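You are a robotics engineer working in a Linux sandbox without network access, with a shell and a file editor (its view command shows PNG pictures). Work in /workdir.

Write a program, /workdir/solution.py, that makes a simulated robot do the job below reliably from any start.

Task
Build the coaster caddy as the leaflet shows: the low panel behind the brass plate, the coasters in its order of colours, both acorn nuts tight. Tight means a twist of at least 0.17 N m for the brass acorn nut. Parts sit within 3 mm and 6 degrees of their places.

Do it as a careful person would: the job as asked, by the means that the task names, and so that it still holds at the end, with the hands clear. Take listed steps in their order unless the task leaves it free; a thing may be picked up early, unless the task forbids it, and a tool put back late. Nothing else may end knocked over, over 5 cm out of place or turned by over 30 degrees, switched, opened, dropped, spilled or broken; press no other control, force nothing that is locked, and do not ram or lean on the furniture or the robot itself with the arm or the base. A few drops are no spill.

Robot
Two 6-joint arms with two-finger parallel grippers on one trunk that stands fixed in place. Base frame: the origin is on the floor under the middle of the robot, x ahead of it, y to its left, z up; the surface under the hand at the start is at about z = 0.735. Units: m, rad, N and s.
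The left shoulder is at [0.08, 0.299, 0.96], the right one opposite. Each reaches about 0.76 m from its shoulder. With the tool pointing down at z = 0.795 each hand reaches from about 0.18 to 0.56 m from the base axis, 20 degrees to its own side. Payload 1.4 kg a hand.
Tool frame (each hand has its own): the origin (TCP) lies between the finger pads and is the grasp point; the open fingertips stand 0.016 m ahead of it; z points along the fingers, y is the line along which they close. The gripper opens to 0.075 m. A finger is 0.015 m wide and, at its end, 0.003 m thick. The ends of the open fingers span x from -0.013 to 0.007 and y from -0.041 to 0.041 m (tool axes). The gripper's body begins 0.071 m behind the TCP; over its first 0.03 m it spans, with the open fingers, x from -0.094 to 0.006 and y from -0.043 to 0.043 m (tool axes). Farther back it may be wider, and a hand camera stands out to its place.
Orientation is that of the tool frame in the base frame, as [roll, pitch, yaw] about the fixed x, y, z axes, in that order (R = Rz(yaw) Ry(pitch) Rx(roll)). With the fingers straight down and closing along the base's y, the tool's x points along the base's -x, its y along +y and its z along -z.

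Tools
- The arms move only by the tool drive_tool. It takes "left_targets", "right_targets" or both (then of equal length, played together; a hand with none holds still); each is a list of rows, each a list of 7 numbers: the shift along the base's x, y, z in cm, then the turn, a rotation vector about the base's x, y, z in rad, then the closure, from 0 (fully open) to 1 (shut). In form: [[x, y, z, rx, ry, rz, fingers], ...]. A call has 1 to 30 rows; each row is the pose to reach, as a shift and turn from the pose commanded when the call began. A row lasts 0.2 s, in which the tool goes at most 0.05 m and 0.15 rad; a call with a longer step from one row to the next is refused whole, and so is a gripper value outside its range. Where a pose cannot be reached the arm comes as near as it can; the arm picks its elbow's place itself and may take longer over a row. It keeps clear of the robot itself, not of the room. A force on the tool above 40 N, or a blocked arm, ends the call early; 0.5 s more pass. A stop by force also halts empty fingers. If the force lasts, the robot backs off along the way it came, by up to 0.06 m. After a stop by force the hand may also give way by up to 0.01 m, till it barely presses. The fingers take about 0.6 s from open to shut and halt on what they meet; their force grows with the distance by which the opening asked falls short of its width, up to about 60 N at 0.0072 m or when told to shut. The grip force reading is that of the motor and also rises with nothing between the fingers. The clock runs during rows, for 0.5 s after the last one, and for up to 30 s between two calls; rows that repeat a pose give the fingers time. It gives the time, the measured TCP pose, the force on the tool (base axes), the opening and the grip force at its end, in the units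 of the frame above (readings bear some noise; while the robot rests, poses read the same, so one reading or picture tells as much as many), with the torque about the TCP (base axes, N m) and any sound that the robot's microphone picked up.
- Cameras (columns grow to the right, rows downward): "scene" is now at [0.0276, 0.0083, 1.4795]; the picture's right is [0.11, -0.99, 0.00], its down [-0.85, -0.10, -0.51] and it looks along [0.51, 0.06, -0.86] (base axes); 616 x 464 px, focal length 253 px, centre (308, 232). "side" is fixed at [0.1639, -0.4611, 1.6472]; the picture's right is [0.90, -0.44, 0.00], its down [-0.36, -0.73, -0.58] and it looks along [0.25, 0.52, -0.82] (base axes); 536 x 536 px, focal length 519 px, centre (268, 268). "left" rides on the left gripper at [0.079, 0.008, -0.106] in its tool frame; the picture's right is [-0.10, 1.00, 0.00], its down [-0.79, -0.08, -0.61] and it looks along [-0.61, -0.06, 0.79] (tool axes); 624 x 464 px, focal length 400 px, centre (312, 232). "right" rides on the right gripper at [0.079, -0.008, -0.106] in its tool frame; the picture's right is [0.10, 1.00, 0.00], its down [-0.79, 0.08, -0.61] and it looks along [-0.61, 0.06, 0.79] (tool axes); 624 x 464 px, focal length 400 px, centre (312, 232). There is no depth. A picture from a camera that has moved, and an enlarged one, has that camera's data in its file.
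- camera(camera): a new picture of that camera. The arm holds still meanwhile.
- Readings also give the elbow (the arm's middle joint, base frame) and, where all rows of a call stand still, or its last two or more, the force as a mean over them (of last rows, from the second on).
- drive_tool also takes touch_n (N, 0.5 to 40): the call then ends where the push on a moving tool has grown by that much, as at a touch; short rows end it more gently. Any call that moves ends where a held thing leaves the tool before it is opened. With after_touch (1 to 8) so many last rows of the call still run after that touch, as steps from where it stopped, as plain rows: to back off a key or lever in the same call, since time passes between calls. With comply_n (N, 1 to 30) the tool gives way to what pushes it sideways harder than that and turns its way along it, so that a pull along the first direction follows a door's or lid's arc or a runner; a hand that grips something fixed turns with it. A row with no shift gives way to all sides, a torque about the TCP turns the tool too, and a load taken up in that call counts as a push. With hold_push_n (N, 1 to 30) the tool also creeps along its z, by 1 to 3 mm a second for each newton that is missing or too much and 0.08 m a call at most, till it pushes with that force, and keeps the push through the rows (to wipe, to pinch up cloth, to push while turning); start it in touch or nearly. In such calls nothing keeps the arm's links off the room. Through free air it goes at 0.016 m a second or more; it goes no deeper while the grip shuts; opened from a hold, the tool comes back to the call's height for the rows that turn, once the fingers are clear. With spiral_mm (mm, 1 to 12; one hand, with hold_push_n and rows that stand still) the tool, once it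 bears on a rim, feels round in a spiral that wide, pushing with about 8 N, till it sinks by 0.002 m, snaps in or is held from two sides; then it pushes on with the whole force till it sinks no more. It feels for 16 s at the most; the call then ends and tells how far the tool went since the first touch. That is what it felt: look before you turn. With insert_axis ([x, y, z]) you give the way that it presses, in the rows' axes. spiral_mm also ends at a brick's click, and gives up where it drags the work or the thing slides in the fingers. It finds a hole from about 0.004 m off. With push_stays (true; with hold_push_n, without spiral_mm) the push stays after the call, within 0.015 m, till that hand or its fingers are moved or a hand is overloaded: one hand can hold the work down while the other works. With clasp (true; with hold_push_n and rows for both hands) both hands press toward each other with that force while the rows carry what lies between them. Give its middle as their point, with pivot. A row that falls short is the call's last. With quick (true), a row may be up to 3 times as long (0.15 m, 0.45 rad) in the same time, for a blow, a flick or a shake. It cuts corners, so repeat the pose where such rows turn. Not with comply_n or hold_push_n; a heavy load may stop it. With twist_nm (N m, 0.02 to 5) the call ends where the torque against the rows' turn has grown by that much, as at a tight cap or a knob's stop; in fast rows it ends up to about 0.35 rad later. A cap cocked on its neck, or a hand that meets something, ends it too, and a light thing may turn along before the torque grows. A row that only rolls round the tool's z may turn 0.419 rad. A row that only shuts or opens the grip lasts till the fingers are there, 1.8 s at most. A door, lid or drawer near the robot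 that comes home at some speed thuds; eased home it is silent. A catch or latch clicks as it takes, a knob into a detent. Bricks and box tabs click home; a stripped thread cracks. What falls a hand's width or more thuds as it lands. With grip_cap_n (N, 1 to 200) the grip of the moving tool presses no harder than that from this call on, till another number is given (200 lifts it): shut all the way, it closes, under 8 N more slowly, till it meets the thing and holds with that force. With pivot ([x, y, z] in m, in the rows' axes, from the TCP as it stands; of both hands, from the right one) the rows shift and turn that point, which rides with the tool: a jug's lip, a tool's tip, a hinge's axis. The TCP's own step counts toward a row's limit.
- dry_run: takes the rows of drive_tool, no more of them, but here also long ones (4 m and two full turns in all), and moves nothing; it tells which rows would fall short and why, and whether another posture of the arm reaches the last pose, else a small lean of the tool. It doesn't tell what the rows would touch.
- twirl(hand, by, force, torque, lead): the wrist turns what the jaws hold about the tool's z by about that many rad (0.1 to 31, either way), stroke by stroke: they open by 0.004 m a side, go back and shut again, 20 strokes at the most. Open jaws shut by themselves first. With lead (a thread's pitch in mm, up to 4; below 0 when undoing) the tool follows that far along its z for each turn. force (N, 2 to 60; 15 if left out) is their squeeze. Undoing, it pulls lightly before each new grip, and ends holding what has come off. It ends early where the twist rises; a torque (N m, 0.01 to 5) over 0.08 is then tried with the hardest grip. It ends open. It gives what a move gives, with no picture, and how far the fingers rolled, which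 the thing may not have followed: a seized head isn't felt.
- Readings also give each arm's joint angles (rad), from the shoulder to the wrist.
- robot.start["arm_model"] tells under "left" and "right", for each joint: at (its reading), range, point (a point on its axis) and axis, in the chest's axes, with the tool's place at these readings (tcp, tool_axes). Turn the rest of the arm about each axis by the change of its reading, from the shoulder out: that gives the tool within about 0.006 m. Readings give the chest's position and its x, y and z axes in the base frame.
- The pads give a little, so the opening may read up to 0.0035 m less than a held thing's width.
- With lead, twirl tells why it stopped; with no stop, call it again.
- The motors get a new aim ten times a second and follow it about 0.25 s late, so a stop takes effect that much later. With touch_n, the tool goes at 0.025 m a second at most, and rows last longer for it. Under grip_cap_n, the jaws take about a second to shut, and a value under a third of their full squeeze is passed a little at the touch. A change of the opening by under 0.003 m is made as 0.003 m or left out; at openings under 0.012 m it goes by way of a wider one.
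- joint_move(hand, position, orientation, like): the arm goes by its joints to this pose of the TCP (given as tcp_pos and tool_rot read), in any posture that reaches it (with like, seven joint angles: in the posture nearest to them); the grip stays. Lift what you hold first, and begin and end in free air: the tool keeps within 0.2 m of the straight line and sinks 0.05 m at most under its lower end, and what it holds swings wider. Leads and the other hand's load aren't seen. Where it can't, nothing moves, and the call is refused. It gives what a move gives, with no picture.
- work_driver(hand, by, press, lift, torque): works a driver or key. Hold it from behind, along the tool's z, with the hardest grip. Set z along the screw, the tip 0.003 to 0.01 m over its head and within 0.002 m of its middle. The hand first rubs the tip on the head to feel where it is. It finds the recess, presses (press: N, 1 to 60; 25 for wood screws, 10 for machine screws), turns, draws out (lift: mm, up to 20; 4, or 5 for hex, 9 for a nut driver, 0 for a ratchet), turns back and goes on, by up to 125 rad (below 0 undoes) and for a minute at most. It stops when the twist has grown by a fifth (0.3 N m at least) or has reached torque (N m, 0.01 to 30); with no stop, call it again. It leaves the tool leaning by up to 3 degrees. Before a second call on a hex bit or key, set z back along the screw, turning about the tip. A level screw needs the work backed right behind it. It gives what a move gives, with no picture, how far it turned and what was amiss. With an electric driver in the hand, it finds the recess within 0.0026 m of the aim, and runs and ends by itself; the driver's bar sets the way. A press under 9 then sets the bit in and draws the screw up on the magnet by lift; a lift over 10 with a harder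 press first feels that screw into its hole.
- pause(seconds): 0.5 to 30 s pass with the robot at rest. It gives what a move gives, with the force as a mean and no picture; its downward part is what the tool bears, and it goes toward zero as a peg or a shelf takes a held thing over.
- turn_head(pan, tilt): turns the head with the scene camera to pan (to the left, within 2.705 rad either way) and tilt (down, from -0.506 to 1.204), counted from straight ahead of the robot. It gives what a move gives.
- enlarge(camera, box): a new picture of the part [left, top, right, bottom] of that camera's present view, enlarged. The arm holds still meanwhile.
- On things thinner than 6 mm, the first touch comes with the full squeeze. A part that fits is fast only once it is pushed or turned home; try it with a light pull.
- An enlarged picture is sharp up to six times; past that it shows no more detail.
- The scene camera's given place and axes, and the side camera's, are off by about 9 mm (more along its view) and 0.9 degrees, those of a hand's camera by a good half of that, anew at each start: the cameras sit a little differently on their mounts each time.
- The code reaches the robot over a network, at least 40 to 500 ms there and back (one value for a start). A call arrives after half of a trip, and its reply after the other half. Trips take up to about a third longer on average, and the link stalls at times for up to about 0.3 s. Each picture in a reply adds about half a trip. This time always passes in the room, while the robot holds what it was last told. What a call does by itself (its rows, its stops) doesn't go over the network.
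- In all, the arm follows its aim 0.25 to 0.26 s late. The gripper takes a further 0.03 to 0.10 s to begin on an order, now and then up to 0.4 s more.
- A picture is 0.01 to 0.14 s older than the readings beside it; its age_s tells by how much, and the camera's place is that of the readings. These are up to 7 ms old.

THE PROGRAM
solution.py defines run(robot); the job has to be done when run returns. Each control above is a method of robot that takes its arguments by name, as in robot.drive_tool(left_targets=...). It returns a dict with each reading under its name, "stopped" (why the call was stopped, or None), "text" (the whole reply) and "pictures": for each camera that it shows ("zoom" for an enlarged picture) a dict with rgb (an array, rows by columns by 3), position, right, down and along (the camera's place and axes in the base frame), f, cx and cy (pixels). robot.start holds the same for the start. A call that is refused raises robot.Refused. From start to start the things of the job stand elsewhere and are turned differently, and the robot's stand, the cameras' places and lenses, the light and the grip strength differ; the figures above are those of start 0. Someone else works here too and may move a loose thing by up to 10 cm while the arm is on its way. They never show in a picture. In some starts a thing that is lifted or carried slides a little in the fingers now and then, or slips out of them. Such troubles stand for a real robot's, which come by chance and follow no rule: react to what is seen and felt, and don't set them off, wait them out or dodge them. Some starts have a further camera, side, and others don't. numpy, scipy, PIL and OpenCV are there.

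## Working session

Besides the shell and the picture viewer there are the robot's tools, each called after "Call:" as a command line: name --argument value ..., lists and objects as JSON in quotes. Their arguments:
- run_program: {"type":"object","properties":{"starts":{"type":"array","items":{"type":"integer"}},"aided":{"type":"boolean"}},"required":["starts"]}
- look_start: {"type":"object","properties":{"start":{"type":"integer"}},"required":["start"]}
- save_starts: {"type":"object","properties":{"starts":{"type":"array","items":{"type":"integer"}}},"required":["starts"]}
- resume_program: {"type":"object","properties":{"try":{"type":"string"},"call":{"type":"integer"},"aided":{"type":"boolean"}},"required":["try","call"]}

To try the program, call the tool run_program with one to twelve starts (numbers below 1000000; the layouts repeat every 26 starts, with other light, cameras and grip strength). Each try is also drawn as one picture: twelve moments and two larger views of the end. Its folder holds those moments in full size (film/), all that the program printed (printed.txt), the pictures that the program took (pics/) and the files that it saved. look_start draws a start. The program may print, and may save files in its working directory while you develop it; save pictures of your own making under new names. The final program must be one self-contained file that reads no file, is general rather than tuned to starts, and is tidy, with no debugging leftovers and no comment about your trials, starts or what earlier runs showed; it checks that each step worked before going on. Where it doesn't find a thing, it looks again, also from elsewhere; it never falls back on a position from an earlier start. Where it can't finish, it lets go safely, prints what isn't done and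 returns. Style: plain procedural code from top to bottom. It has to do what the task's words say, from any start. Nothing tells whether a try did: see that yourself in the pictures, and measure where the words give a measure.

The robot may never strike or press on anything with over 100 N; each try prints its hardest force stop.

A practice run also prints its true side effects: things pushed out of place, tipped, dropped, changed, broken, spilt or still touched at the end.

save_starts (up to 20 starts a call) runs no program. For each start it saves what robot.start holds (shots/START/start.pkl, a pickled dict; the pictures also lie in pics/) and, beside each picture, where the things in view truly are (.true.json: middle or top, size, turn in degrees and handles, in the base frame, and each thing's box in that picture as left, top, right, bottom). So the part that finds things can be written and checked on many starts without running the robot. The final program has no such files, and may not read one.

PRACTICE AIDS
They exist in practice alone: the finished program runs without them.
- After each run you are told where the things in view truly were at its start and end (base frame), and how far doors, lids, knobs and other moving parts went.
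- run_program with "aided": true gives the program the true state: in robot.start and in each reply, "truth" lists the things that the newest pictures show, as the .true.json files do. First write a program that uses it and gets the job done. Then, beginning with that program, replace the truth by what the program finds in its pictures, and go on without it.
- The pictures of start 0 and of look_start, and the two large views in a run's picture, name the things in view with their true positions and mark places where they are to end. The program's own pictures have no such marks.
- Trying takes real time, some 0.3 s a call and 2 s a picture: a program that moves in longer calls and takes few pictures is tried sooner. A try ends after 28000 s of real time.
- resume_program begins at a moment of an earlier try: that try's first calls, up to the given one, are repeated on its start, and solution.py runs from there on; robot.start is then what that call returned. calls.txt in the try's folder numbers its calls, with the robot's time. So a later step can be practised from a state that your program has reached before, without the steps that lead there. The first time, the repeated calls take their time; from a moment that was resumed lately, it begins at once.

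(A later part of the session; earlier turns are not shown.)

```bash
cd /workdir; cat src/p3_arms.py src/p4_moves.py
```

```text
# ---------------------------------------------------------------- the arms and their errors

JOINT_LOW = np.array([-2.583, -1.536, 0.035, -1.536, 0.035, -2.059])
JOINT_HIGH = np.array([3.019, 2.059, 3.054, 1.536, 3.107, 2.059])
JOINT_POINTS = np.array([[0, 0, -40.9], [20, 0, 0], [20, 0, 264], [-40, 0, 509], [-40, 0, 583], [-40, 0, 583]])
LINK_MASSES = np.array([1.2, 1.0, 0.4, 0.3, 0.7])
UPPER_ARM, FOREARM, FOREARM_BEND, WRIST = 264.0, np.hypot(60, 245), np.arctan2(-60, 245), 74.0
TOOL_LENGTH, TOOL_ASIDE, FULL_GAP = 166.3, 44.0, 75.0

# What makes a hand lie elsewhere than it is read, as parts of one vector that the pictures refine:
# the joints' zero, sag and backlash, the arm's stand, the tool's seat, and a rest that soon passes.
OFFSET, SAG, LASH, STAND, TOOL, REST = [slice(6 * k, 6 * k + 6) for k in range(6)]
USUAL_ERRORS = np.radians([0] * 6 + [0, 0.04, 0.16, 0.6, 0.6, 0.6] + [0.11] * 6 + [0] * 18)
REST_SPREAD = np.radians([0.05, 0.04, 0.04, 0.06, 0.08, 0.08])
ERROR_SPREAD = np.r_[np.radians([2.5] * 6 + [0, 0.05, 0.1, 0.4, 0.4, 0.4] + [0.04] * 6), [15, 15, 8],
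                     np.radians([0.7, 0.7, 1.2]), [1] * 3, np.radians([0.4] * 3), REST_SPREAD]
ERROR_DRIFT = np.r_[np.radians([0.01] * 6), [0] * 12, [0.03] * 3, [0] * 15]


class Unfinished(Exception):
    """A step of the job did not work."""


class Slipped(Exception):
    """A load has left the fingers."""


def chain(side, joints):
    """Points and axes of the joints, and the tool's pose, in the frame of the shoulder."""
    axes = np.array([[0, 0, -side], [0, 1, 0], [0, 1, 0], [0, 1, 0], [-side, 0, 0], [0, 1, 0]], float)
    turns, points, T = Rotation.from_rotvec(axes * joints[:, None]).as_matrix(), JOINT_POINTS.copy(), np.eye(4)
    for k, point in enumerate(JOINT_POINTS):
        points[k], axes[k] = apply(T, point), T[:3, :3] @ axes[k]
        T = T @ pose(point - turns[k] @ point, turns[k])
    home = pose((TOOL_ASIDE - 40, -side * TOOL_LENGTH, 583), [[1, 0, 0], [0, 0, -side], [0, side, 0]])
    return points, axes, T @ home


def solve_joints(side, T):
    """The joints that put the tool at T in the frame of the shoulder, or None."""
    wrist = T[:3, 3] - TOOL_LENGTH * T[:3, 2] - TOOL_ASIDE * T[:3, 0]
    bearing = np.arctan2(wrist[1], wrist[0])
    ahead = np.cos(bearing) * T[0, 2] + np.sin(bearing) * T[1, 2]
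    aside = np.cos(bearing) * T[1, 2] - np.sin(bearing) * T[0, 2]
    lean = np.arctan2(ahead, T[2, 2]) % (2 * np.pi)
    out, up = np.hypot(*wrist[:2]) - 20 - WRIST * np.sin(lean), wrist[2] - WRIST * np.cos(lean)
    cosine = (out ** 2 + up ** 2 - UPPER_ARM ** 2 - FOREARM ** 2) / (2 * UPPER_ARM * FOREARM)
    if abs(cosine) > 1:
        return None
    bend = np.arccos(cosine)
    shoulder = np.arctan2(out, up) - np.arctan2(FOREARM * np.sin(bend), UPPER_ARM + FOREARM * cosine)
    elbow = bend - FOREARM_BEND
    joints = np.array([-side * bearing, shoulder, elbow, lean - shoulder - elbow,
                       np.arccos(np.clip(-side * aside, -1, 1)), 0])
    roll = chain(side, joints)[2][:3, :3].T @ T[:3, :3]
    joints[5] = -side * np.arctan2(roll[1, 0], roll[0, 0])
    return joints


def gravity_torques(side, joints):
    points, axes, T = chain(side, joints)
    centres = np.r_[(points[1:4] + points[2:5]) / 2, [points[4], apply(T, np.array([-30, 0, -100]))]]
    carried = LINK_MASSES * (np.arange(5) >= np.arange(6)[:, None] - 1)
    levers = (carried[..., None] * (centres - points[:, None])).sum(1) / 1000
    return 9.8 * (axes[:, 1] * levers[:, 0] - axes[:, 0] * levers[:, 1])


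def lag_after(arm, change, torques):
    """On which side of its backlash each link stands after the motors have turned by change."""
    dragged = np.clip(arm.lag - change / np.maximum(arm.errors[LASH], 5e-4), -1, 1)
    return np.where(np.abs(torques) > 0.08, np.sign(torques), dragged)


def joint_errors(arm, joints, lag=None):
    return (arm.errors[OFFSET] + arm.errors[REST] + arm.errors[SAG] * gravity_torques(arm.side, joints)
            + arm.errors[LASH] * (arm.lag if lag is None else lag))


def true_chain(arm, joints):
    """Where the joints and the hand really are at these joint readings."""
    points, axes, T = chain(arm.side, joints + joint_errors(arm, joints))
    stand = arm.stand @ motion(arm.errors[STAND])
    return apply(stand, points), axes @ stand[:3, :3].T, stand @ T @ motion(arm.errors[TOOL])


def joints_for(arm, T):
    """The joint readings at which the hand is really at T, or None if that is out of reach."""
    stand = arm.stand @ motion(arm.errors[STAND])
    real = solve_joints(arm.side, inverse(stand) @ T @ inverse(motion(arm.errors[TOOL])))
    if real is None:
        return None
    joints = real - joint_errors(arm, real - arm.errors[OFFSET])
    lag = lag_after(arm, 6 * (joints - arm.joints), gravity_torques(arm.side, joints))
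    joints = real - joint_errors(arm, joints, lag)
    return joints if joint_room(joints) > 0.01 else None


def joint_room(joints):
    """How far the arm is from the nearest joint stop or from being stretched out."""
    return min((joints - JOINT_LOW).min(), (JOINT_HIGH - joints).min(), (joints[2] + FOREARM_BEND - 0.25) / 3)


def error_slopes(arm):
    """How the hand moves, in its own axes, for a change in each of the errors."""
    points, axes, T = true_chain(arm, arm.joints)
    stand = arm.stand @ motion(arm.errors[STAND])
    joints = np.r_[np.cross(axes, T[:3, 3] - points).T, axes.T]
    shifted = np.r_[stand[:3, :3], np.zeros((3, 3))]
    turned = np.r_[np.cross(stand[:3, :3].T, T[:3, 3] - stand[:3, 3]).T, stand[:3, :3]]
    own = np.kron(np.eye(2), T[:3, :3].T)
    joints, sag = own @ joints, gravity_torques(arm.side, arm.joints)
    return np.c_[joints, joints * sag, joints * arm.lag, own @ shifted, own @ turned, np.eye(6), joints]


def hand_covariance(arm):
    H = error_slopes(arm)
    return H @ arm.doubt @ H.T + spread(0.1, 0.02)


def learn_errors(arm, covariance):
    """Kalman update of the arm's errors from its hand's fitted pose and that pose's covariance."""
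    before = arm.errors
    for _ in range(3):
        H, expected = error_slopes(arm), hand_covariance(arm)
        gain = arm.doubt @ H.T @ np.linalg.inv(expected)
        arm.errors = before + gain @ (between(true_chain(arm, arm.joints)[2], arm.hand.pose)
                                      + H @ (arm.errors - before))
    arm.doubt = arm.doubt - gain @ (expected - covariance) @ gain.T + np.diag(ERROR_DRIFT ** 2)


def camera_pose(picture):
    axes = np.array([picture["right"], picture["down"], picture["along"]]).T
    return pose(1000 * np.array(picture["position"]), Rotation.from_matrix(axes).as_matrix())


def read_tool(reply, name):
    return pose(1000 * np.array(reply[name + "_tcp_pos"]),
                Rotation.from_euler("xyz", reply[name + "_tool_rot"]).as_matrix())


def new_arm(start, name, side):
    shoulder = pose(1000 * np.array(start["chest position"]) + (60, 300 * side, 0))
    hand = new_thing(name + " hand", gripper_shape())
    mount = inverse(read_tool(start, name)) @ camera_pose(start["pictures"][name])
    return Record(name=name, side=side, shoulder=shoulder, stand=shoulder, hand=hand, errors=USUAL_ERRORS,
                  doubt=np.diag(ERROR_SPREAD ** 2), eye=new_thing(name + " eye", None, mount, hand),
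                  fingers=[new_thing(f"{name} finger {s}", finger_shape(s), parent=hand) for s in (-1, 1)],
                  links=[new_thing(f"{name} link {k}", link_shape(length))
                         for k, length in enumerate((UPPER_ARM, FOREARM, WRIST))]
                  + [new_thing(name + " camera", shape([], plain=[box((68, 98), (-22, 22), (-135, -100), ROBOT)]),
                               parent=hand)],
                  grip=new_thing(name + " grip", None, parent=hand), load=None, opening=FULL_GAP,
                  joints=np.zeros(6), lag=np.zeros(6), command=read_tool(start, name))


def follow(arm, joints):
    """Brings the arm's model to these joint readings."""
    kept = np.ones(len(arm.errors))
    kept[REST] = np.exp(-np.abs(joints - arm.joints) / 0.02)
    arm.errors, arm.doubt = arm.errors * kept, arm.doubt * np.outer(kept, kept)
    arm.doubt[REST, REST] += np.diag((1 - kept[REST] ** 2) * REST_SPREAD ** 2)
    arm.lag = lag_after(arm, joints - arm.joints, gravity_torques(arm.side, joints))
    points, axes, arm.hand.pose = true_chain(arm, joints)
    arm.joints = joints
    for link, a, b, axis in zip(arm.links, points[1:4], points[2:5], axes[1:4]):
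        link.pose = pose(a, np.c_[axis, np.cross(unit(b - a), axis), unit(b - a)])


def take_readings(cell, reply):
    for arm in cell.arms:
        arm.read = read_tool(reply, arm.name)
        arm.gap, arm.twist = 1000 * reply[arm.name + "_finger_gap"], reply[arm.name + "_ft_torque"][2]
        joints = solve_joints(arm.side, inverse(arm.shoulder) @ arm.read)
        follow(arm, np.delete(reply[arm.name + "_joint angles"], 2) if joints is None else joints)
        for s, finger in zip((-1, 1), arm.fingers):
            finger.pose = pose((0, s * arm.gap / 2, 0))


def rows_for(arm, targets):
    """Rows of drive_tool for tool poses as the robot reads them."""
    turns = Rotation.from_matrix([T[:3, :3] @ arm.command[:3, :3].T for T in targets]).as_rotvec()
    closure = float(np.clip(1 - arm.opening / FULL_GAP, 0, 1))
    return [[*map(float, (T[:3, 3] - arm.command[:3, 3]) / 10), *map(float, turn), closure]
            for T, turn in zip(targets, turns)]


def as_read(arm, joints):
    return arm.shoulder @ chain(arm.side, joints)[2]


def drive(cell, arm, targets, touching=False, **options):
    """Sends the tool through poses as the robot reads them. Tells whether it got to the last one.

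    The next move counts from where the tool came to rest, which makes up for sag and friction.
    After a move that ends touching something, it counts from where the tool was sent.
    """
    for first in range(0, len(targets), 30):
        some = targets[first:first + 30]
        reply = cell.robot.drive_tool(**{arm.name + "_targets": rows_for(arm, some)}, **options)
        short = reply["stopped"] or "out of reach" in reply["text"]
        for T in some[:-1]:
            passed = solve_joints(arm.side, inverse(arm.shoulder) @ T)
            if not short and passed is not None and np.linalg.norm(T[:3, 3] - some[-1][:3, 3]) > 5:
                follow(arm, passed)
        take_readings(cell, reply)
        arm.command = arm.read if short or not touching and first + 30 >= len(targets) else some[-1]
        if short and arm.load:
            take_readings(cell, cell.robot.pause(seconds=1))
        if any(holder.load and holder.gap < 2 for holder in cell.arms):
            raise Slipped
        if short:
            return False
    return True


# ---------------------------------------------------------------- clearance and routes

BODY_SPHERES = np.array(
    [(x, y, -87, 19) for x in (-80, -56, -32, -8) for y in (-33, -11, 11, 33)]
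    + [(-44, 0, z, 36) for z in (-125, -155, -185)]
    + [(83, 0, -116, 21), (55, 0, -125, 12), (35, 0, -128, 12), (12, 0, -132, 14)], float)
TRAVEL_ROOM, ARM_ROOM = 12.0, 45.0


def surroundings():
    """Space to keep out of: the leaflet behind the mat, the neighbours beside it, the table."""
    return new_thing("surroundings", shape([], plain=[
        box((185, 500), (-900, 900), (-50, 330), UNKNOWN), box((-200, 185), (400, 900), (-50, 80), UNKNOWN),
        box((-260, 185), (-900, 900), (-80, -9), UNKNOWN)]))


def robot_shape():
    """The plate on which the arms stand, their feet and the post of the head."""
    feet = [box((0, 120), (y - 60, y + 60), (840, 895), ROBOT) for y in (-300, 300)]
    return shape([], plain=[box((-100, 165), (-450, 450), (700, 840), ROBOT),
                            box((-60, 50), (-50, 50), (840, 1500), ROBOT), *feet])


def hand_spheres(gap, load=None):
    """Spheres (x, y, z, radius) in the tool frame that cover the hand and what it holds."""
    levels = np.linspace(15, -71, 12)
    near, far, outer = [np.interp(-levels, -FINGER_SECTIONS[:, 0], FINGER_SECTIONS[:, k]) for k in (1, 2, 3)]
    finger = np.array([(x, gap / 2 + y, z, 1) for z, a, b, thick in zip(levels, near, far, outer)
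                       for x in np.linspace(a, b, 2 + int((a - b) / 10))
                       for y in (1, np.interp(x, (b - 1, max(b, -13)), (2 if z > -40 else thick / 2, thick - 1)))])
    parts = [BODY_SPHERES, finger, finger * (1, -1, 1, 1)]
    if load is not None:
        points = apply(load.parent.pose @ load.pose, load.shape.middle[load.shape.paint[:, 0] < 0])
        parts.append(np.c_[points, np.zeros(len(points))])
    return np.concatenate(parts)


def arm_spheres(arm, joints, of_hand):
    """Spheres that cover the links and the hand, in the board's frame."""
    points, _, T = true_chain(arm, joints)
    links = np.concatenate([np.linspace(points[k], points[k + 1], n) for k, n in ((1, 5), (2, 6), (3, 2))])
    return np.r_[np.c_[links, np.full(len(links), 42)], np.c_[apply(T, of_hand[:, :3]), of_hand[:, 3]]]


def room_to_things(spheres, things, enough=30.0):
    """The least distance from the spheres to the things, up to enough."""
    room = enough
    for thing in things:
        local, radius = apply(inverse(place_of(thing)), spheres[:, :3]), spheres[:, 3]
        near = np.maximum(thing.shape.low - local, local - thing.shape.high).max(1) - radius < room
        local, radius = local[near], radius[near]
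        for s in thing.shape.solids if len(local) else ():
            outside = np.linalg.norm(np.maximum(np.maximum(s.low - local, local - s.high), 0), axis=1)
            near = outside - radius < room
            if near.any():
                distance = np.maximum(depth_in([s], local[near]), np.where(outside > 0, outside, -1e3)[near])
                room = min(room, (distance - radius[near]).min())
    return room


def coarse_spheres(spheres):
    return np.r_[spheres[spheres[:, 3] > 5], spheres[spheres[:, 3] <= 5][::12]]


def room_between(spheres, others):
    a, b = coarse_spheres(spheres), coarse_spheres(others)
    return (np.linalg.norm(a[:, None, :3] - b[:, :3], axis=2) - a[:, 3:] - b[:, 3]).min()


def other_arm(cell, arm):
    return cell.arms[arm is cell.arms[0]]


def present_spheres(arm):
    return arm_spheres(arm, arm.joints, hand_spheres(arm.gap, arm.load))


def obstacles(cell, *but):
    return [t for t in [*cell.things.values(), cell.surroundings, cell.body]
            if not any(t is x for x in (*but, *[arm.load for arm in cell.arms]))]


def joint_line(a, b, step):
    return np.linspace(a, b, 2 + int(np.abs(b - a).max() / step))[1:]


def find_route(cell, arm, goal):
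    """Joint poses that lead to the goal clear of everything, or None."""
    of_hand, things = hand_spheres(max(arm.gap, arm.opening), arm.load), obstacles(cell)
    other = present_spheres(other_arm(cell, arm))

    def rooms(path):
        spheres = np.concatenate([arm_spheres(arm, joints, of_hand) for joints in path])
        return np.array([room_to_things(spheres, things, 50), room_between(spheres, other)])

    unsure = 2 * np.sqrt(np.trace(hand_covariance(arm)[:3, :3]))
    wanted = np.array([min(TRAVEL_ROOM + unsure, 50), ARM_ROOM])
    at_goal = rooms([goal])
    if at_goal[1] < ARM_ROOM:
        return None
    wanted = np.minimum(wanted, np.minimum(rooms([arm.joints]), at_goal) - 2)
    random, drawn_in = np.random.default_rng(0), np.array([0, -0.3, 0, 0, 0, 0])
    detours = [[np.clip(arm.joints + (goal - arm.joints) * share + size * (drawn_in + random.normal(0, 0.3, 6)),
                        JOINT_LOW + 0.05, JOINT_HIGH - 0.05) for share in shares]
               for size in np.linspace(0.2, 2, 60) for shares in ([0.5], [0.1, 0.9])]
    routes = [[arm.joints, *via, goal] for via in [[], *detours] if all(joint_room(j) > 0 for j in via)]
    routes.sort(key=lambda r: np.linalg.norm(np.diff(r, axis=0) * (2, 2, 2, 1, 1, 0.5), axis=1).sum())
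    for route in routes:
        if all((rooms(joint_line(a, b, step)) >= wanted).all()
               for step in (0.3, 0.025) for a, b in zip(route, route[1:])):
            return route
    return None


def eased(count):
    """Shares of a way for so many rows, starting and ending gently."""
    return (1 - np.cos(np.pi * np.arange(1, count + 1) / count)) / 2


def route_poses(arm, route):
    targets = []
    for a, b in zip(route, route[1:]):
        poses = [as_read(arm, joints) for joints in np.linspace(a, b, 9)]
        steps = np.array([between(A, B) for A, B in zip(poses, poses[1:])])
        count = 8 * max(np.linalg.norm(steps[:, :3], axis=1).max() / 25, np.linalg.norm(steps[:, 3:], axis=1).max() / 0.08)
        targets += [as_read(arm, a + (b - a) * share) for share in eased(2 + int(count))]
    return targets


def travel(cell, arm, T):
    """Takes the hand to T through free air, moving the other arm aside if need be."""
    goal = joints_for(arm, T)
    route = None if goal is None else find_route(cell, arm, goal)
    if route is None and goal is not None and other_arm(cell, arm).load is None:
        park(cell, other_arm(cell, arm))
        route = find_route(cell, arm, goal)
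    return route is not None and drive(cell, arm, route_poses(arm, route) + [as_read(arm, goal)])


def park(cell, arm):
    goal = solve_joints(arm.side, tool_pose((170, 130 * arm.side, 50), 0, 10))
    if np.abs(goal - arm.joints).max() < 0.05:
        return True
    route = find_route(cell, arm, goal)
    return route is not None and drive(cell, arm, route_poses(arm, route))


def straight(cell, arm, T, speed=8.0, rest=1, **options):
    """Moves the hand in a straight line to T, by about speed mm a row."""
    start = arm.hand.pose
    step = between(start, T)
    count = 1 + int(max(np.linalg.norm(step[:3]) / speed, np.linalg.norm(step[3:]) / 0.07))
    path = [joints_for(arm, start @ motion(step * share)) for share in eased(count)]
    if path[-1] is None:
        return False
    targets = [as_read(arm, joints) for joints in path if joints is not None]
    return drive(cell, arm, targets + targets[-1:] * rest, **options)


# ---------------------------------------------------------------- looking

def hand_things(arm):
    return [arm.hand, *arm.fingers]


def everything(cell):
    return [*cell.things.values(), *[t for arm in cell.arms for t in hand_things(arm) + arm.links]]


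def hand_view(cell, arm):
    return new_view(cell.robot.camera(camera=arm.name)["pictures"][arm.name], arm.eye)


def looking_at(arm, point, yaw, pitch, distance, row=140):
    """The hand's pose that shows a point just beyond the fingertips in its camera."""
    T = tool_pose((0, 0, 0), yaw, pitch)
    sight = apply(T @ arm.eye.pose, distance * unit(np.array([0, (row - 232) / 400, 1])))
    return pose(np.array(point) - sight, T[:3, :3])


def scene_view(cell, points):
    """An enlarged picture from the head of the part of the room in which the points lie."""
    pixels = project(cell.overview, np.array(points, float))
    half = cell.overview.size * np.clip(((np.ptp(pixels, axis=0) + 12) / cell.overview.size).max(), 1 / 6, 1) / 2
    middle = np.clip((pixels.min(0) + pixels.max(0)) / 2, half, cell.overview.size - half)
    low, high = middle - half, middle + half
    reply = cell.robot.enlarge(camera="scene", box=[int(x) for x in (*low, *high)])
    return new_view(reply["pictures"]["zoom"], cell.overview.eye)


def corners_of(low, high):
    return np.array(list(itertools.product(*zip(low, high))), float)


def find_board(cell):
    """Finds the board with the head's camera, which places the robot in the board's frame."""
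    things, board = list(cell.things.values()), cell.things["board"]
    for attempt, (pan, tilt) in enumerate([(0, 1.0), (0.25, 0.95), (-0.25, 0.95), (0, 0.85)]):
        cell.robot.turn_head(pan=pan, tilt=tilt)
        picture = cell.robot.camera(camera="scene")["pictures"]["scene"]
        eye = new_thing("head", None, camera_pose(picture), cell.body)
        cell.overview, cell.body.pose = new_view(picture, eye), upright(-470, 0, -744)
        rough_fit(cell.overview, things, [], cell.body, spread((50, 100, 10), (0.5, 0.5, 3)), attempt)
        camera, stand = place_of(eye), cell.body.pose
        cell.body.pose = upright(stand[0, 3], stand[1, 3], -744, np.degrees(np.arctan2(stand[1, 0], stand[0, 0])))
        put(eye, camera, cell.body)
        view = scene_view(cell, corners_of((-200, -400, 0), (200, 400, 100)))
        if fit([view], things, things, [(eye, spread(15, 1.5))], rounds=9).share[board.name] > 0.5:
            stand = place_of(eye) @ inverse(camera_pose(picture))
            camera, yaw = place_of(eye), np.degrees(np.arctan2(stand[1, 0], stand[0, 0]))
            middle = apply(inverse(stand), np.zeros(3))
            cell.body.pose = inverse(upright(middle[0], middle[1], 744, -yaw))
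            put(eye, camera, cell.body)
            for arm in cell.arms:
                arm.stand = cell.body.pose @ arm.shoulder
                follow(arm, arm.joints)
            return
    raise Unfinished("the board with the kit was not found")


def find_mount(arm, view):
    """Finds where the camera sits on the hand from the fingers in its picture."""
    steps = grid_steps(span(18, 2), span(14, 1), span(20, 2))
    nominal, own = arm.eye.pose, hand_things(arm)
    arm.eye.pose = nominal @ motion(steps[sweep(view, own, arm.fingers, arm.eye, steps, 2).argmax()])
    if fit([view], own, arm.fingers, [(arm.eye, spread(4, 0.3))]).overall > 0.6:
        return True
    arm.eye.pose = nominal
    return False


def locate_hand(cell, arm, view):
    """Finds the hand on the board while its place is still unsure, and learns from it."""
    things, covariance = list(cell.things.values()), hand_covariance(arm)
    for seed in range(3):
        arm.hand.pose = true_chain(arm, arm.joints)[2]
        if seed or np.trace(covariance[:3, :3]) > 9:
            rough_fit(view, things, hand_things(arm), arm.hand, covariance + spread(2, 0.3), seed)
        found = fit([view], everything(cell), things, [(arm.hand, spread(8, 2))], rounds=8)
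        if found.overall > 0.55:
            measured = np.linalg.inv(found.covariance[arm.hand.name] + spread(0.1, 0.02))
            doubt = np.linalg.inv(measured + np.linalg.inv(covariance))
            expected = true_chain(arm, arm.joints)[2]
            arm.hand.pose = expected @ motion(doubt @ measured @ between(expected, arm.hand.pose))
            learn_errors(arm, doubt)
            return True
    arm.hand.pose = true_chain(arm, arm.joints)[2]
    return False


def calibrate(cell, arm):
    """Looks at the board from several postures to learn how the arm differs from its readings."""
    mounted, located = False, 0
    for y, yaw, pitch, distance in [(140, 0, 20, 400), (150, -45, 25, 350), (60, -90, 20, 330), (200, 35, 15, 330),
                                    (200, 0, 0, 300), (40, -20, 45, 300), (100, -60, 5, 320), (150, 0, 35, 300)]:
        if located < 6 and travel(cell, arm, looking_at(arm, (0, y * arm.side, 20), yaw * arm.side, pitch, distance)):
            view = hand_view(cell, arm)
            mounted = mounted or find_mount(arm, view)
            located += mounted and locate_hand(cell, arm, view)
    if located < 3:
        raise Unfinished(f"the {arm.name} hand's camera did not find the board")


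def new_cell(robot):
    """All that is known of the robot and the things around it."""
    cell = Record(robot=robot, things=kit(), surroundings=surroundings(), overview=None,
                  body=new_thing("robot", robot_shape(), upright(-470, 0, -744)),
                  arms=[new_arm(robot.start, "left", 1), new_arm(robot.start, "right", -1)])
    for arm in cell.arms:
        arm.stand = cell.body.pose @ arm.shoulder
    take_readings(cell, robot.start)
    return cell
```

```bash
cd /workdir; cat src/p5_looking.py src/p6_planning.py
```

```text
# ---------------------------------------------------------------- measuring with all cameras

IN_PLACE = spread((0.6, 0.6, 0.3), (0.4, 0.4, 0.6))
IN_HAND = spread((2, 0.15, 2), (0.15, 2, 0.15))
HELD_STILL = spread((0.4, 0.15, 0.4), (0.15, 0.5, 0.15))
ALONG_PADS = np.array([1, 0, 1, 0, 1, 0])
BASE_DRIFT = spread((0.7, 0.7, 0.01), (0.01, 0.01, 0.4))
HEAD_DRIFT = spread(0.3, 0.03)
SEEN, RECOGNISED = 0.35, 0.5  # the share of a thing's edges that confirms it, and that tells it from others


def raised(T, height):
    return pose((0, 0, height)) @ T


def extent(thing, T=None):
    """The corners of the box around a thing, where it is or at T."""
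    return apply(place_of(thing) if T is None else T, corners_of(thing.shape.low, thing.shape.high))


def riders(cell, frame):
    return [t for t in cell.things.values() if rides_with(t, frame)]


def refine(cell, views, loose=()):
    """Fits the hands, the base and the loose frames to the views, and learns from it."""
    arms = [arm for arm in cell.arms if arm.load or any(view.eye is arm.eye for view in views)]
    free = [(cell.things["base"], BASE_DRIFT), (cell.overview.eye, HEAD_DRIFT), *loose]
    free += [(arm.hand, hand_covariance(arm)) for arm in arms]
    found = fit(views, everything(cell), list(cell.things.values()), free, first_reach=10)
    for arm in arms:
        learn_errors(arm, found.covariance[arm.hand.name])
    return found


def tally(found, things):
    """How many edge pieces of these things were found, and how many should show."""
    return sum(found.count[t.name] * found.share[t.name] for t in things), sum(found.count[t.name] for t in things)


def is_seen(found, things, share=SEEN):
    good, count = tally(found, things)
    return count >= 12 and good > share * count


def peaks(steps, scores, count, gap):
    """The steps that score best, each at least gap away from the others."""
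    best = []
    while len(best) < count and scores.max() > 0.05:
        best.append(steps[scores.argmax()])
        scores = scores * (np.linalg.norm((steps - best[-1]) * np.repeat([1, 40], 3), axis=1) > gap)
    return best


def snap(cell, views, frame, steps, doubt, found):
    """Where what rides with a frame matches poorly, moves the frame by a step that matches clearly better."""
    things, own, start = everything(cell), riders(cell, frame), frame.pose
    good, count = tally(found, own)
    if good > 0.88 * count:
        return False
    trials = [((good + 2) / max(count, 1) + 0.06, start)]
    for step in peaks(steps, sum(sweep(view, things, own, frame, steps, 1.5) for view in views), 5, 5):
        frame.pose = start @ motion(step)
        good, shown = tally(fit(views, things, own, [(frame, doubt)], rounds=5, first_reach=6), own)
        trials.append((good / max(count, shown, 12), frame.pose))
    frame.pose = max(trials, key=lambda trial: trial[0])[1]
    return frame.pose is not start


def pictures(cell, arms, points):
    """A view from each of these hands, and one of the points from the head."""
    return [hand_view(cell, arm) for arm in arms] + [scene_view(cell, points)]


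def information(cell, eye, frames):
    """How much a picture from a hand's camera would tell about the frames."""
    view = Record(f=400.0, eye=eye, centre=np.array([311.5, 231.5]), size=np.array([624, 464]))
    things = everything(cell)
    e = expected_edges(view, things, [t for t in cell.things.values() if t.name != "board"])
    J = edge_slopes(view, e, things, frames) * np.minimum(e.contrast, 0.6)[:, None]
    return J.T @ J / (1 + len(J) / 400)


def viewpoints(cell, arm, poses, point):
    """Where the other hand best sees how this arm's load stands to the base, clear of its poses."""
    watcher, was = other_arm(cell, arm), [(a.hand, a.hand.pose) for a in cell.arms]
    busy = np.concatenate([arm_spheres(arm, joints, hand_spheres(30, arm.load))
                           for joints in [arm.joints, *[joints_for(arm, T) for T in poses]] if joints is not None])
    arm.hand.pose = poses[0]
    frames = [arm.grip, arm.hand, watcher.hand]
    known = information(cell, arm.eye, frames) + np.linalg.inv(block_diag(IN_HAND, *[spread(0.7, 0.15)] * 2))
    lever = apply(inverse(poses[0]), np.array(point, float))
    slopes = np.r_[np.c_[np.eye(3), np.cross(np.eye(3), lever).T], np.c_[np.zeros((3, 3)), 50 * np.eye(3)]]
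    slopes, options = np.c_[slopes, slopes, np.zeros((6, 6))], []
    for yaw, pitch in itertools.product(range(-120, 31, 15), (10, 25, 40)):
        for distance in (220, 270, 330, 400):
            T = looking_at(watcher, point, yaw * watcher.side, pitch, distance)
            joints = joints_for(watcher, T)
            if joints is None or joint_room(joints) < 0.05:
                continue
            spheres = arm_spheres(watcher, joints, hand_spheres(FULL_GAP))
            if room_between(spheres, busy) > ARM_ROOM + 10 and room_to_things(spheres, obstacles(cell)) > 20:
                watcher.hand.pose = T
                doubt = slopes @ np.linalg.inv(known + information(cell, watcher.eye, frames)) @ slopes.T
                options.append((np.sqrt(np.trace(doubt)) + 0.02 * np.abs(joints - watcher.joints).max(), T))
                break
    for hand, T in was:
        hand.pose = T
    return [T for _, T in sorted(options, key=lambda option: option[0])]


def watch(cell, arm, poses, point):
    """Brings the other hand to where it sees the point. Returns the hands that look on."""
    watcher = other_arm(cell, arm)
    watcher.opening = FULL_GAP
    if any(travel(cell, watcher, T) for T in viewpoints(cell, arm, poses, point)[:4]):
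        return [arm, watcher]
    park(cell, watcher)
    return [arm]


# ---------------------------------------------------------------- searching

def leeway(thing):
    """The steps by which a standing thing may be off its supposed place, and its doubt after the best one."""
    thin = thing.shape.high - thing.shape.low < 10
    turns = [span(9 * thin[1], 3), span(9 * thin[0], 3), span(0 if "nut" in thing.name else 6, 3)]
    doubt = spread((2, 2, 0.1), (0.2 + thin[1], 0.2 + thin[0], 2))
    return grid_steps(span(12, 2), span(12, 2), [0], *turns), doubt


def look_at(cell, arms, thing):
    """Measures a thing that stands free. Tells whether it is still there."""
    views, was, (steps, doubt) = pictures(cell, arms, extent(thing)), thing.pose, leeway(thing)
    found, share = refine(cell, views, [(thing, doubt)]), SEEN
    if snap(cell, views, thing, steps, doubt, found):
        found, share = refine(cell, views, [(thing, doubt)]), RECOGNISED
    if not is_seen(found, [thing], share):
        thing.pose = was
    return thing.pose is not was


def outlooks(cell, point):
    """Views of the mat around a point: from the head, then from each hand in turn."""
    for arm in cell.arms:
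        park(cell, arm)
    yield scene_view(cell, corners_of(point - (130, 130, 0), point + (130, 130, 130)))
    for y in (-200, 200):
        yield scene_view(cell, corners_of((-190, y - 200, 0), (190, y + 200, 50)))
    for arm in sorted(cell.arms, key=lambda arm: -arm.side * point[1]):
        for yaw in (-25, 25, -75):
            if travel(cell, arm, looking_at(arm, point + (0, 0, 30), yaw * arm.side, 25, 350)):
                yield hand_view(cell, arm)
        park(cell, arm)


def recognise(cell, thing, view, steps, doubt):
    """Tells whether the view shows a thing about where it has been put, and fits it there."""
    own = riders(cell, thing)
    found = fit([view], everything(cell), own, [(thing, doubt)])
    if snap(cell, [view], thing, steps, doubt, found):
        found = fit([view], everything(cell), own, [(thing, doubt)])
    return is_seen(found, own, RECOGNISED)


def room_around(cell, thing, points):
    return room_to_things(np.c_[points, np.zeros(len(points))], obstacles(cell, *riders(cell, thing)))


def likely_places(cell, thing, view):
    """The poses on the mat at which a standing thing would best match the view."""
    own, T = riders(cell, thing), place_of(thing)
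    mat = new_thing("mat", shape([], plain=[box((-900, 900), (-900, 900), (-9, 0), MAT)]))
    seen = cast(view, pixel_grid(np.zeros(2), view.size, 400), [mat]).point[:, :2].clip((-175, -370), (175, 370))
    centre, reach = (seen.max(0) + seen.min(0)) / 2, np.ptp(seen, axis=0) / 2
    middle = cast(view, view.size[None] * (0.5, 0.35), [mat]).point[0, :2].clip((-175, -370), (175, 370))
    put(thing, upright(*middle, 0, heading(T)), None)
    steps = grid_steps(span(reach[0], 3), span(reach[1], 3), yaw=span(0 if "nut" in thing.name else 42, 6))
    steps[:, :3] = (steps[:, :3] + (*(centre - middle), 0)) @ thing.pose[:3, :3]
    return [thing.pose @ motion(step) for step in peaks(steps, sweep(view, [*own, mat], own, thing, steps, 2), 8, 20)]


def look_for(cell, thing, view, seats=()):
    """Tells whether a view shows a thing: on or over one of the seats, where it was, or anywhere on the mat."""
    was, parent = place_of(thing), thing.parent
    for seat in seats:
        put(thing, seat, cell.things["base"])
        way = handling(thing.name)
        if recognise(cell, thing, view, grid_steps(z=np.arange(0, way.mouth, 2)), 2 * way.play):
            return True
    put(thing, was, parent)
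    core = (thing.shape.middle + thing.shape.middle.mean(0)) / 2
    for T in ([] if parent else [was]) + likely_places(cell, thing, view):
        put(thing, T, None)
        if recognise(cell, thing, view, *leeway(thing)) and room_around(cell, thing, apply(thing.pose, core)) > -1:
            return True
    put(thing, was, parent)
    return False


def find(cell, thing, seats=()):
    """Looks for a thing from one place after another."""
    for view in outlooks(cell, place_of(thing)[:3, 3] * (1, 1, 0)):
        refine(cell, [view])
        if look_for(cell, thing, view, seats):
            return
    raise Unfinished(f"the {thing.name} is nowhere to be seen standing on the board")


def name_coasters(cell):
    """Tells the coasters in the rack apart: the two reddest are burgundy, the two greenest green."""
    coasters = [cell.things.pop(f"coaster {k}") for k in range(6)]
    view = scene_view(cell, np.concatenate([extent(coaster) for coaster in coasters]))
    pixels = pixel_grid(np.zeros(2), view.size - 1, 30000)
    owner = cast(view, pixels, coasters + everything(cell)).owner
    redness = tones(view.image)[pixels[:, 1].astype(int), pixels[:, 0].astype(int), 1]
    if min((owner == k).sum() for k in range(6)) < 20:
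        raise Unfinished("the coasters' colours cannot be seen")
    ranks = np.argsort([np.median(redness[owner == k]) for k in range(6)]).reshape(3, 2)
    for pair, colour, code in zip(ranks, ("green", "black", "burgundy"), (GREEN, BLACK, WINE)):
        for which, k in zip(("first", "second"), sorted(pair)):
            name = f"{which} {colour} coaster"
            cell.things[name] = new_thing(name, coaster_shape(code), coasters[k].pose)


def find_nuts(cell):
    for name in ("right nut", "left nut"):
        cell.things[name] = new_thing(name, nut_shape(), upright(z=-100))
        find(cell, cell.things[name])


# ---------------------------------------------------------------- how parts are held

def slab_grips(across, spots, pitches):
    """Ways to hold a part by its faces: (hand in the part's frame, cost) for spots (along, up, cost)."""
    return [(tool_pose((along * (across == "y"), along * (across == "x"), up), yaw + 90 * (across == "x"), pitch),
             cost + (pitch / 50) ** 2 * 0.3)
            for along, up, cost in spots for yaw in (0, 180) for pitch in pitches]


def nut_grip(yaw, pitch):
    """The hand in a nut's frame when the fingertips hold its knurled wall."""
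    return tool_pose((0, 0, 8.5), yaw, pitch) @ pose((0, 0, -11.5))


def way_of(width, grips, mouth, entry, play, drops=(0,), turns=(0, 180), bite=4, twist=0, squeeze=200):
    """How a kind of part is handled.

    width: between the fingers; mouth: how high over its seat it meets the opening that takes it;
    entry: from where it comes to that; play: how far it may lie off its seat; drops: how high over
    its seat it may be let go; turns: which ways round it may sit; bite: how deep it is surely in;
    twist: by how much it is turned before it is let go; squeeze: the grip's force while it slides in.
    """
    return Record(width=width, grips=grips, mouth=mouth, entry=entry, play=play, drops=drops, turns=turns,
                  bite=bite, twist=twist, squeeze=squeeze)


def handling(name):
    if name.endswith("end"):
        spots = [(0, 105, 0), (-12, 96, 0.3), (12, 96, 0.3), (-24, 80, 1), (24, 80, 1)]
        return way_of(16, slab_grips("y", spots, range(0, 56, 5)), ROD_TOP - FLOOR, (0, 0, 15),
                      spread((0.6, 0.6, 2), (0.2, 0.2, 1)), turns=[0], squeeze=10)
    if name.endswith("panel"):
        tall = name.startswith("tall")
        spots = [(y, 58 if tall else 33, (y / 40) ** 2) for y in range(-45, 46, 15)]
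        return way_of(6, slab_grips("x", spots, range(-55, 56, 5)), SHOULDER, (-28, 0, 95) if tall else (-10, 0, 25),
                      spread((0.3, 0.7, 2), (0.5, 0.2, 0.2)), drops=range(0, 25, 6))
    if name.endswith("coaster"):
        spots = [(x, 81, (x / 35) ** 2) for x in range(-30, 31, 10)]
        return way_of(6, slab_grips("y", spots, range(0, 56, 5)), RIB_TOP - FLOOR, (0, 0, 92),
                      spread((1, 0.4, 2), (2, 0.5, 0.4)))
    if name.endswith("nut"):
        grips = [(nut_grip(yaw, pitch), pitch / 100) for yaw in range(0, 360, 20) for pitch in (25, 35, 45)]
        return way_of(24.5, grips, ROD_TOP - NUT_SEAT - THREAD_LENGTH, (0, 0, 25), spread((0.3, 0.3, 1), 0.1),
                      turns=range(0, 360, 20), bite=3, twist=-60)
    spots = [(y, up, (y / 35) ** 2 + (up - 14) / 8) for y in range(-45, 46, 15) for up in (14, 18)]
    return way_of(26, slab_grips("x", spots, range(-55, 56, 5)), ROD_TOP - FLOOR - END_HEIGHT, (0, 0, 15),
                  spread((1, 1, 2), (0.7, 0.7, 0.5)))


def opening_for(way):
    return way.width + 9


def hover_height(thing, grip):
    """How far over its grip the hand is clear of a thing."""
    return thing.shape.high[2] - grip[2, 3] + 30


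def grip_room(arm, joints, of_hand, things):
    """The room around a hand that grips. The fingertips may come close to the mat."""
    spheres = arm_spheres(arm, joints, of_hand)
    if (spheres[:, 2] - spheres[:, 3]).min() < 1.5:
        return 0
    spheres[:, 2] = np.maximum(spheres[:, 2], 9)
    return room_to_things(spheres, things, 8)


def plan_move(cell, thing, start, goals, way, failed, bound=np.inf):
    """The best way for one hand to take a thing from start to one of the goals, or None."""
    things, plans, best = obstacles(cell, thing), [], None
    of_hand = hand_spheres(opening_for(way))
    for arm, (grip, cost) in itertools.product(cell.arms, way.grips):
        taking = joints_for(arm, start @ grip)
        over = None if taking is None else joints_for(arm, raised(start @ grip, hover_height(thing, grip) + 10))
        cost += sum(plan.arm is arm and apart(plan.grip, grip) < 8 for plan in failed)
        for goal in goals if over is not None else ():
            mouth = raised(goal, way.mouth + 5)
            stops = (joints_for(arm, T @ grip) for T in (pose(way.entry) @ mouth, mouth, mouth @ upright(yaw=way.twist)))
            stops = list(itertools.takewhile(lambda joints: joints is not None, stops))
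            if len(stops) == 3:
                reach = min(joint_room(j) for j in (taking, over, *stops))
                plans.append(Record(arm=arm, grip=grip, goal=goal, way=way, taking=taking,
                                    cost=cost + 0.08 / reach + 0.1 * np.abs(over - stops[0]).max()))
    for plan in sorted(plans, key=lambda p: p.cost):
        if plan.cost > bound:
            break
        arm, base_cost = plan.arm, plan.cost
        room = min(grip_room(arm, plan.taking, of_hand, things),
                   room_to_things(arm_spheres(arm, plan.taking, BODY_SPHERES), [new_thing("", thing.shape, start)], 8))
        for drop in way.drops if room > 2 else ():
            giving = joints_for(arm, raised(plan.goal @ plan.grip, drop))
            least = 0 if giving is None else min(room, grip_room(arm, giving, of_hand, things))
            if least > 2 and base_cost + 8 / least - 1 + drop / 12 < bound:
                plan.cost, plan.room, plan.drop = base_cost + 8 / least - 1 + drop / 12, least, drop
                best, bound = plan, plan.cost
    return best


def clear_spots(cell, thing, spots):
    """Those of the poses on the mat at which a thing would stand clear of all else."""
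    return [spot for spot in spots if room_around(cell, thing, apply(raised(spot, 15), thing.shape.middle)) > 12]


def plan_part(cell, thing, seat, failed):
    """The next move of a part: to its seat, or else to a free spot from which that can be reached."""
    way, start = handling(thing.name), place_of(thing)
    goals = [seat @ upright(yaw=turn) for turn in way.turns]
    direct = plan_move(cell, thing, start, goals, way, failed)
    best, bound = direct, 12 if direct is None else direct.cost - 4
    resting = way_of(way.width, way.grips, 0, (0, 0, 40), way.play)
    spots = [upright(-108, y, 0, yaw) for y in (20, -10, 50) for yaw in (0, 90, -90)]
    for spot in clear_spots(cell, thing, spots) if bound > 0 else ():
        second = plan_move(cell, thing, spot, goals, way, [], bound)
        first = second and plan_move(cell, thing, start, [spot], resting, failed, bound - second.cost)
        if first:
            best, bound = first, first.cost + second.cost
    return best


def assembly():
    """The parts in the leaflet's order, each with its seat on the base: for a nut, the start of its thread."""
    seats = {"right end": upright(0, -ROD_Y, FLOOR), "left end": upright(0, ROD_Y, FLOOR, 180),
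             "tall panel": upright(GROOVE_X, 0, FLOOR), "low panel": upright(-GROOVE_X, 0, FLOOR)}
    for k, colour in enumerate(("black", "green", "burgundy")):
        for which, side in (("first", -1), ("second", 1)):
            seats[f"{which} {colour} coaster"] = upright(0, side * (k + 0.5) * SLOT_PITCH, FLOOR)
    seats["handle"] = upright(0, 0, FLOOR + END_HEIGHT)
    for name, y in (("right nut", -ROD_Y), ("left nut", ROD_Y)):
        seats[name] = upright(0, y, NUT_SEAT + THREAD_LENGTH)
    return seats
```

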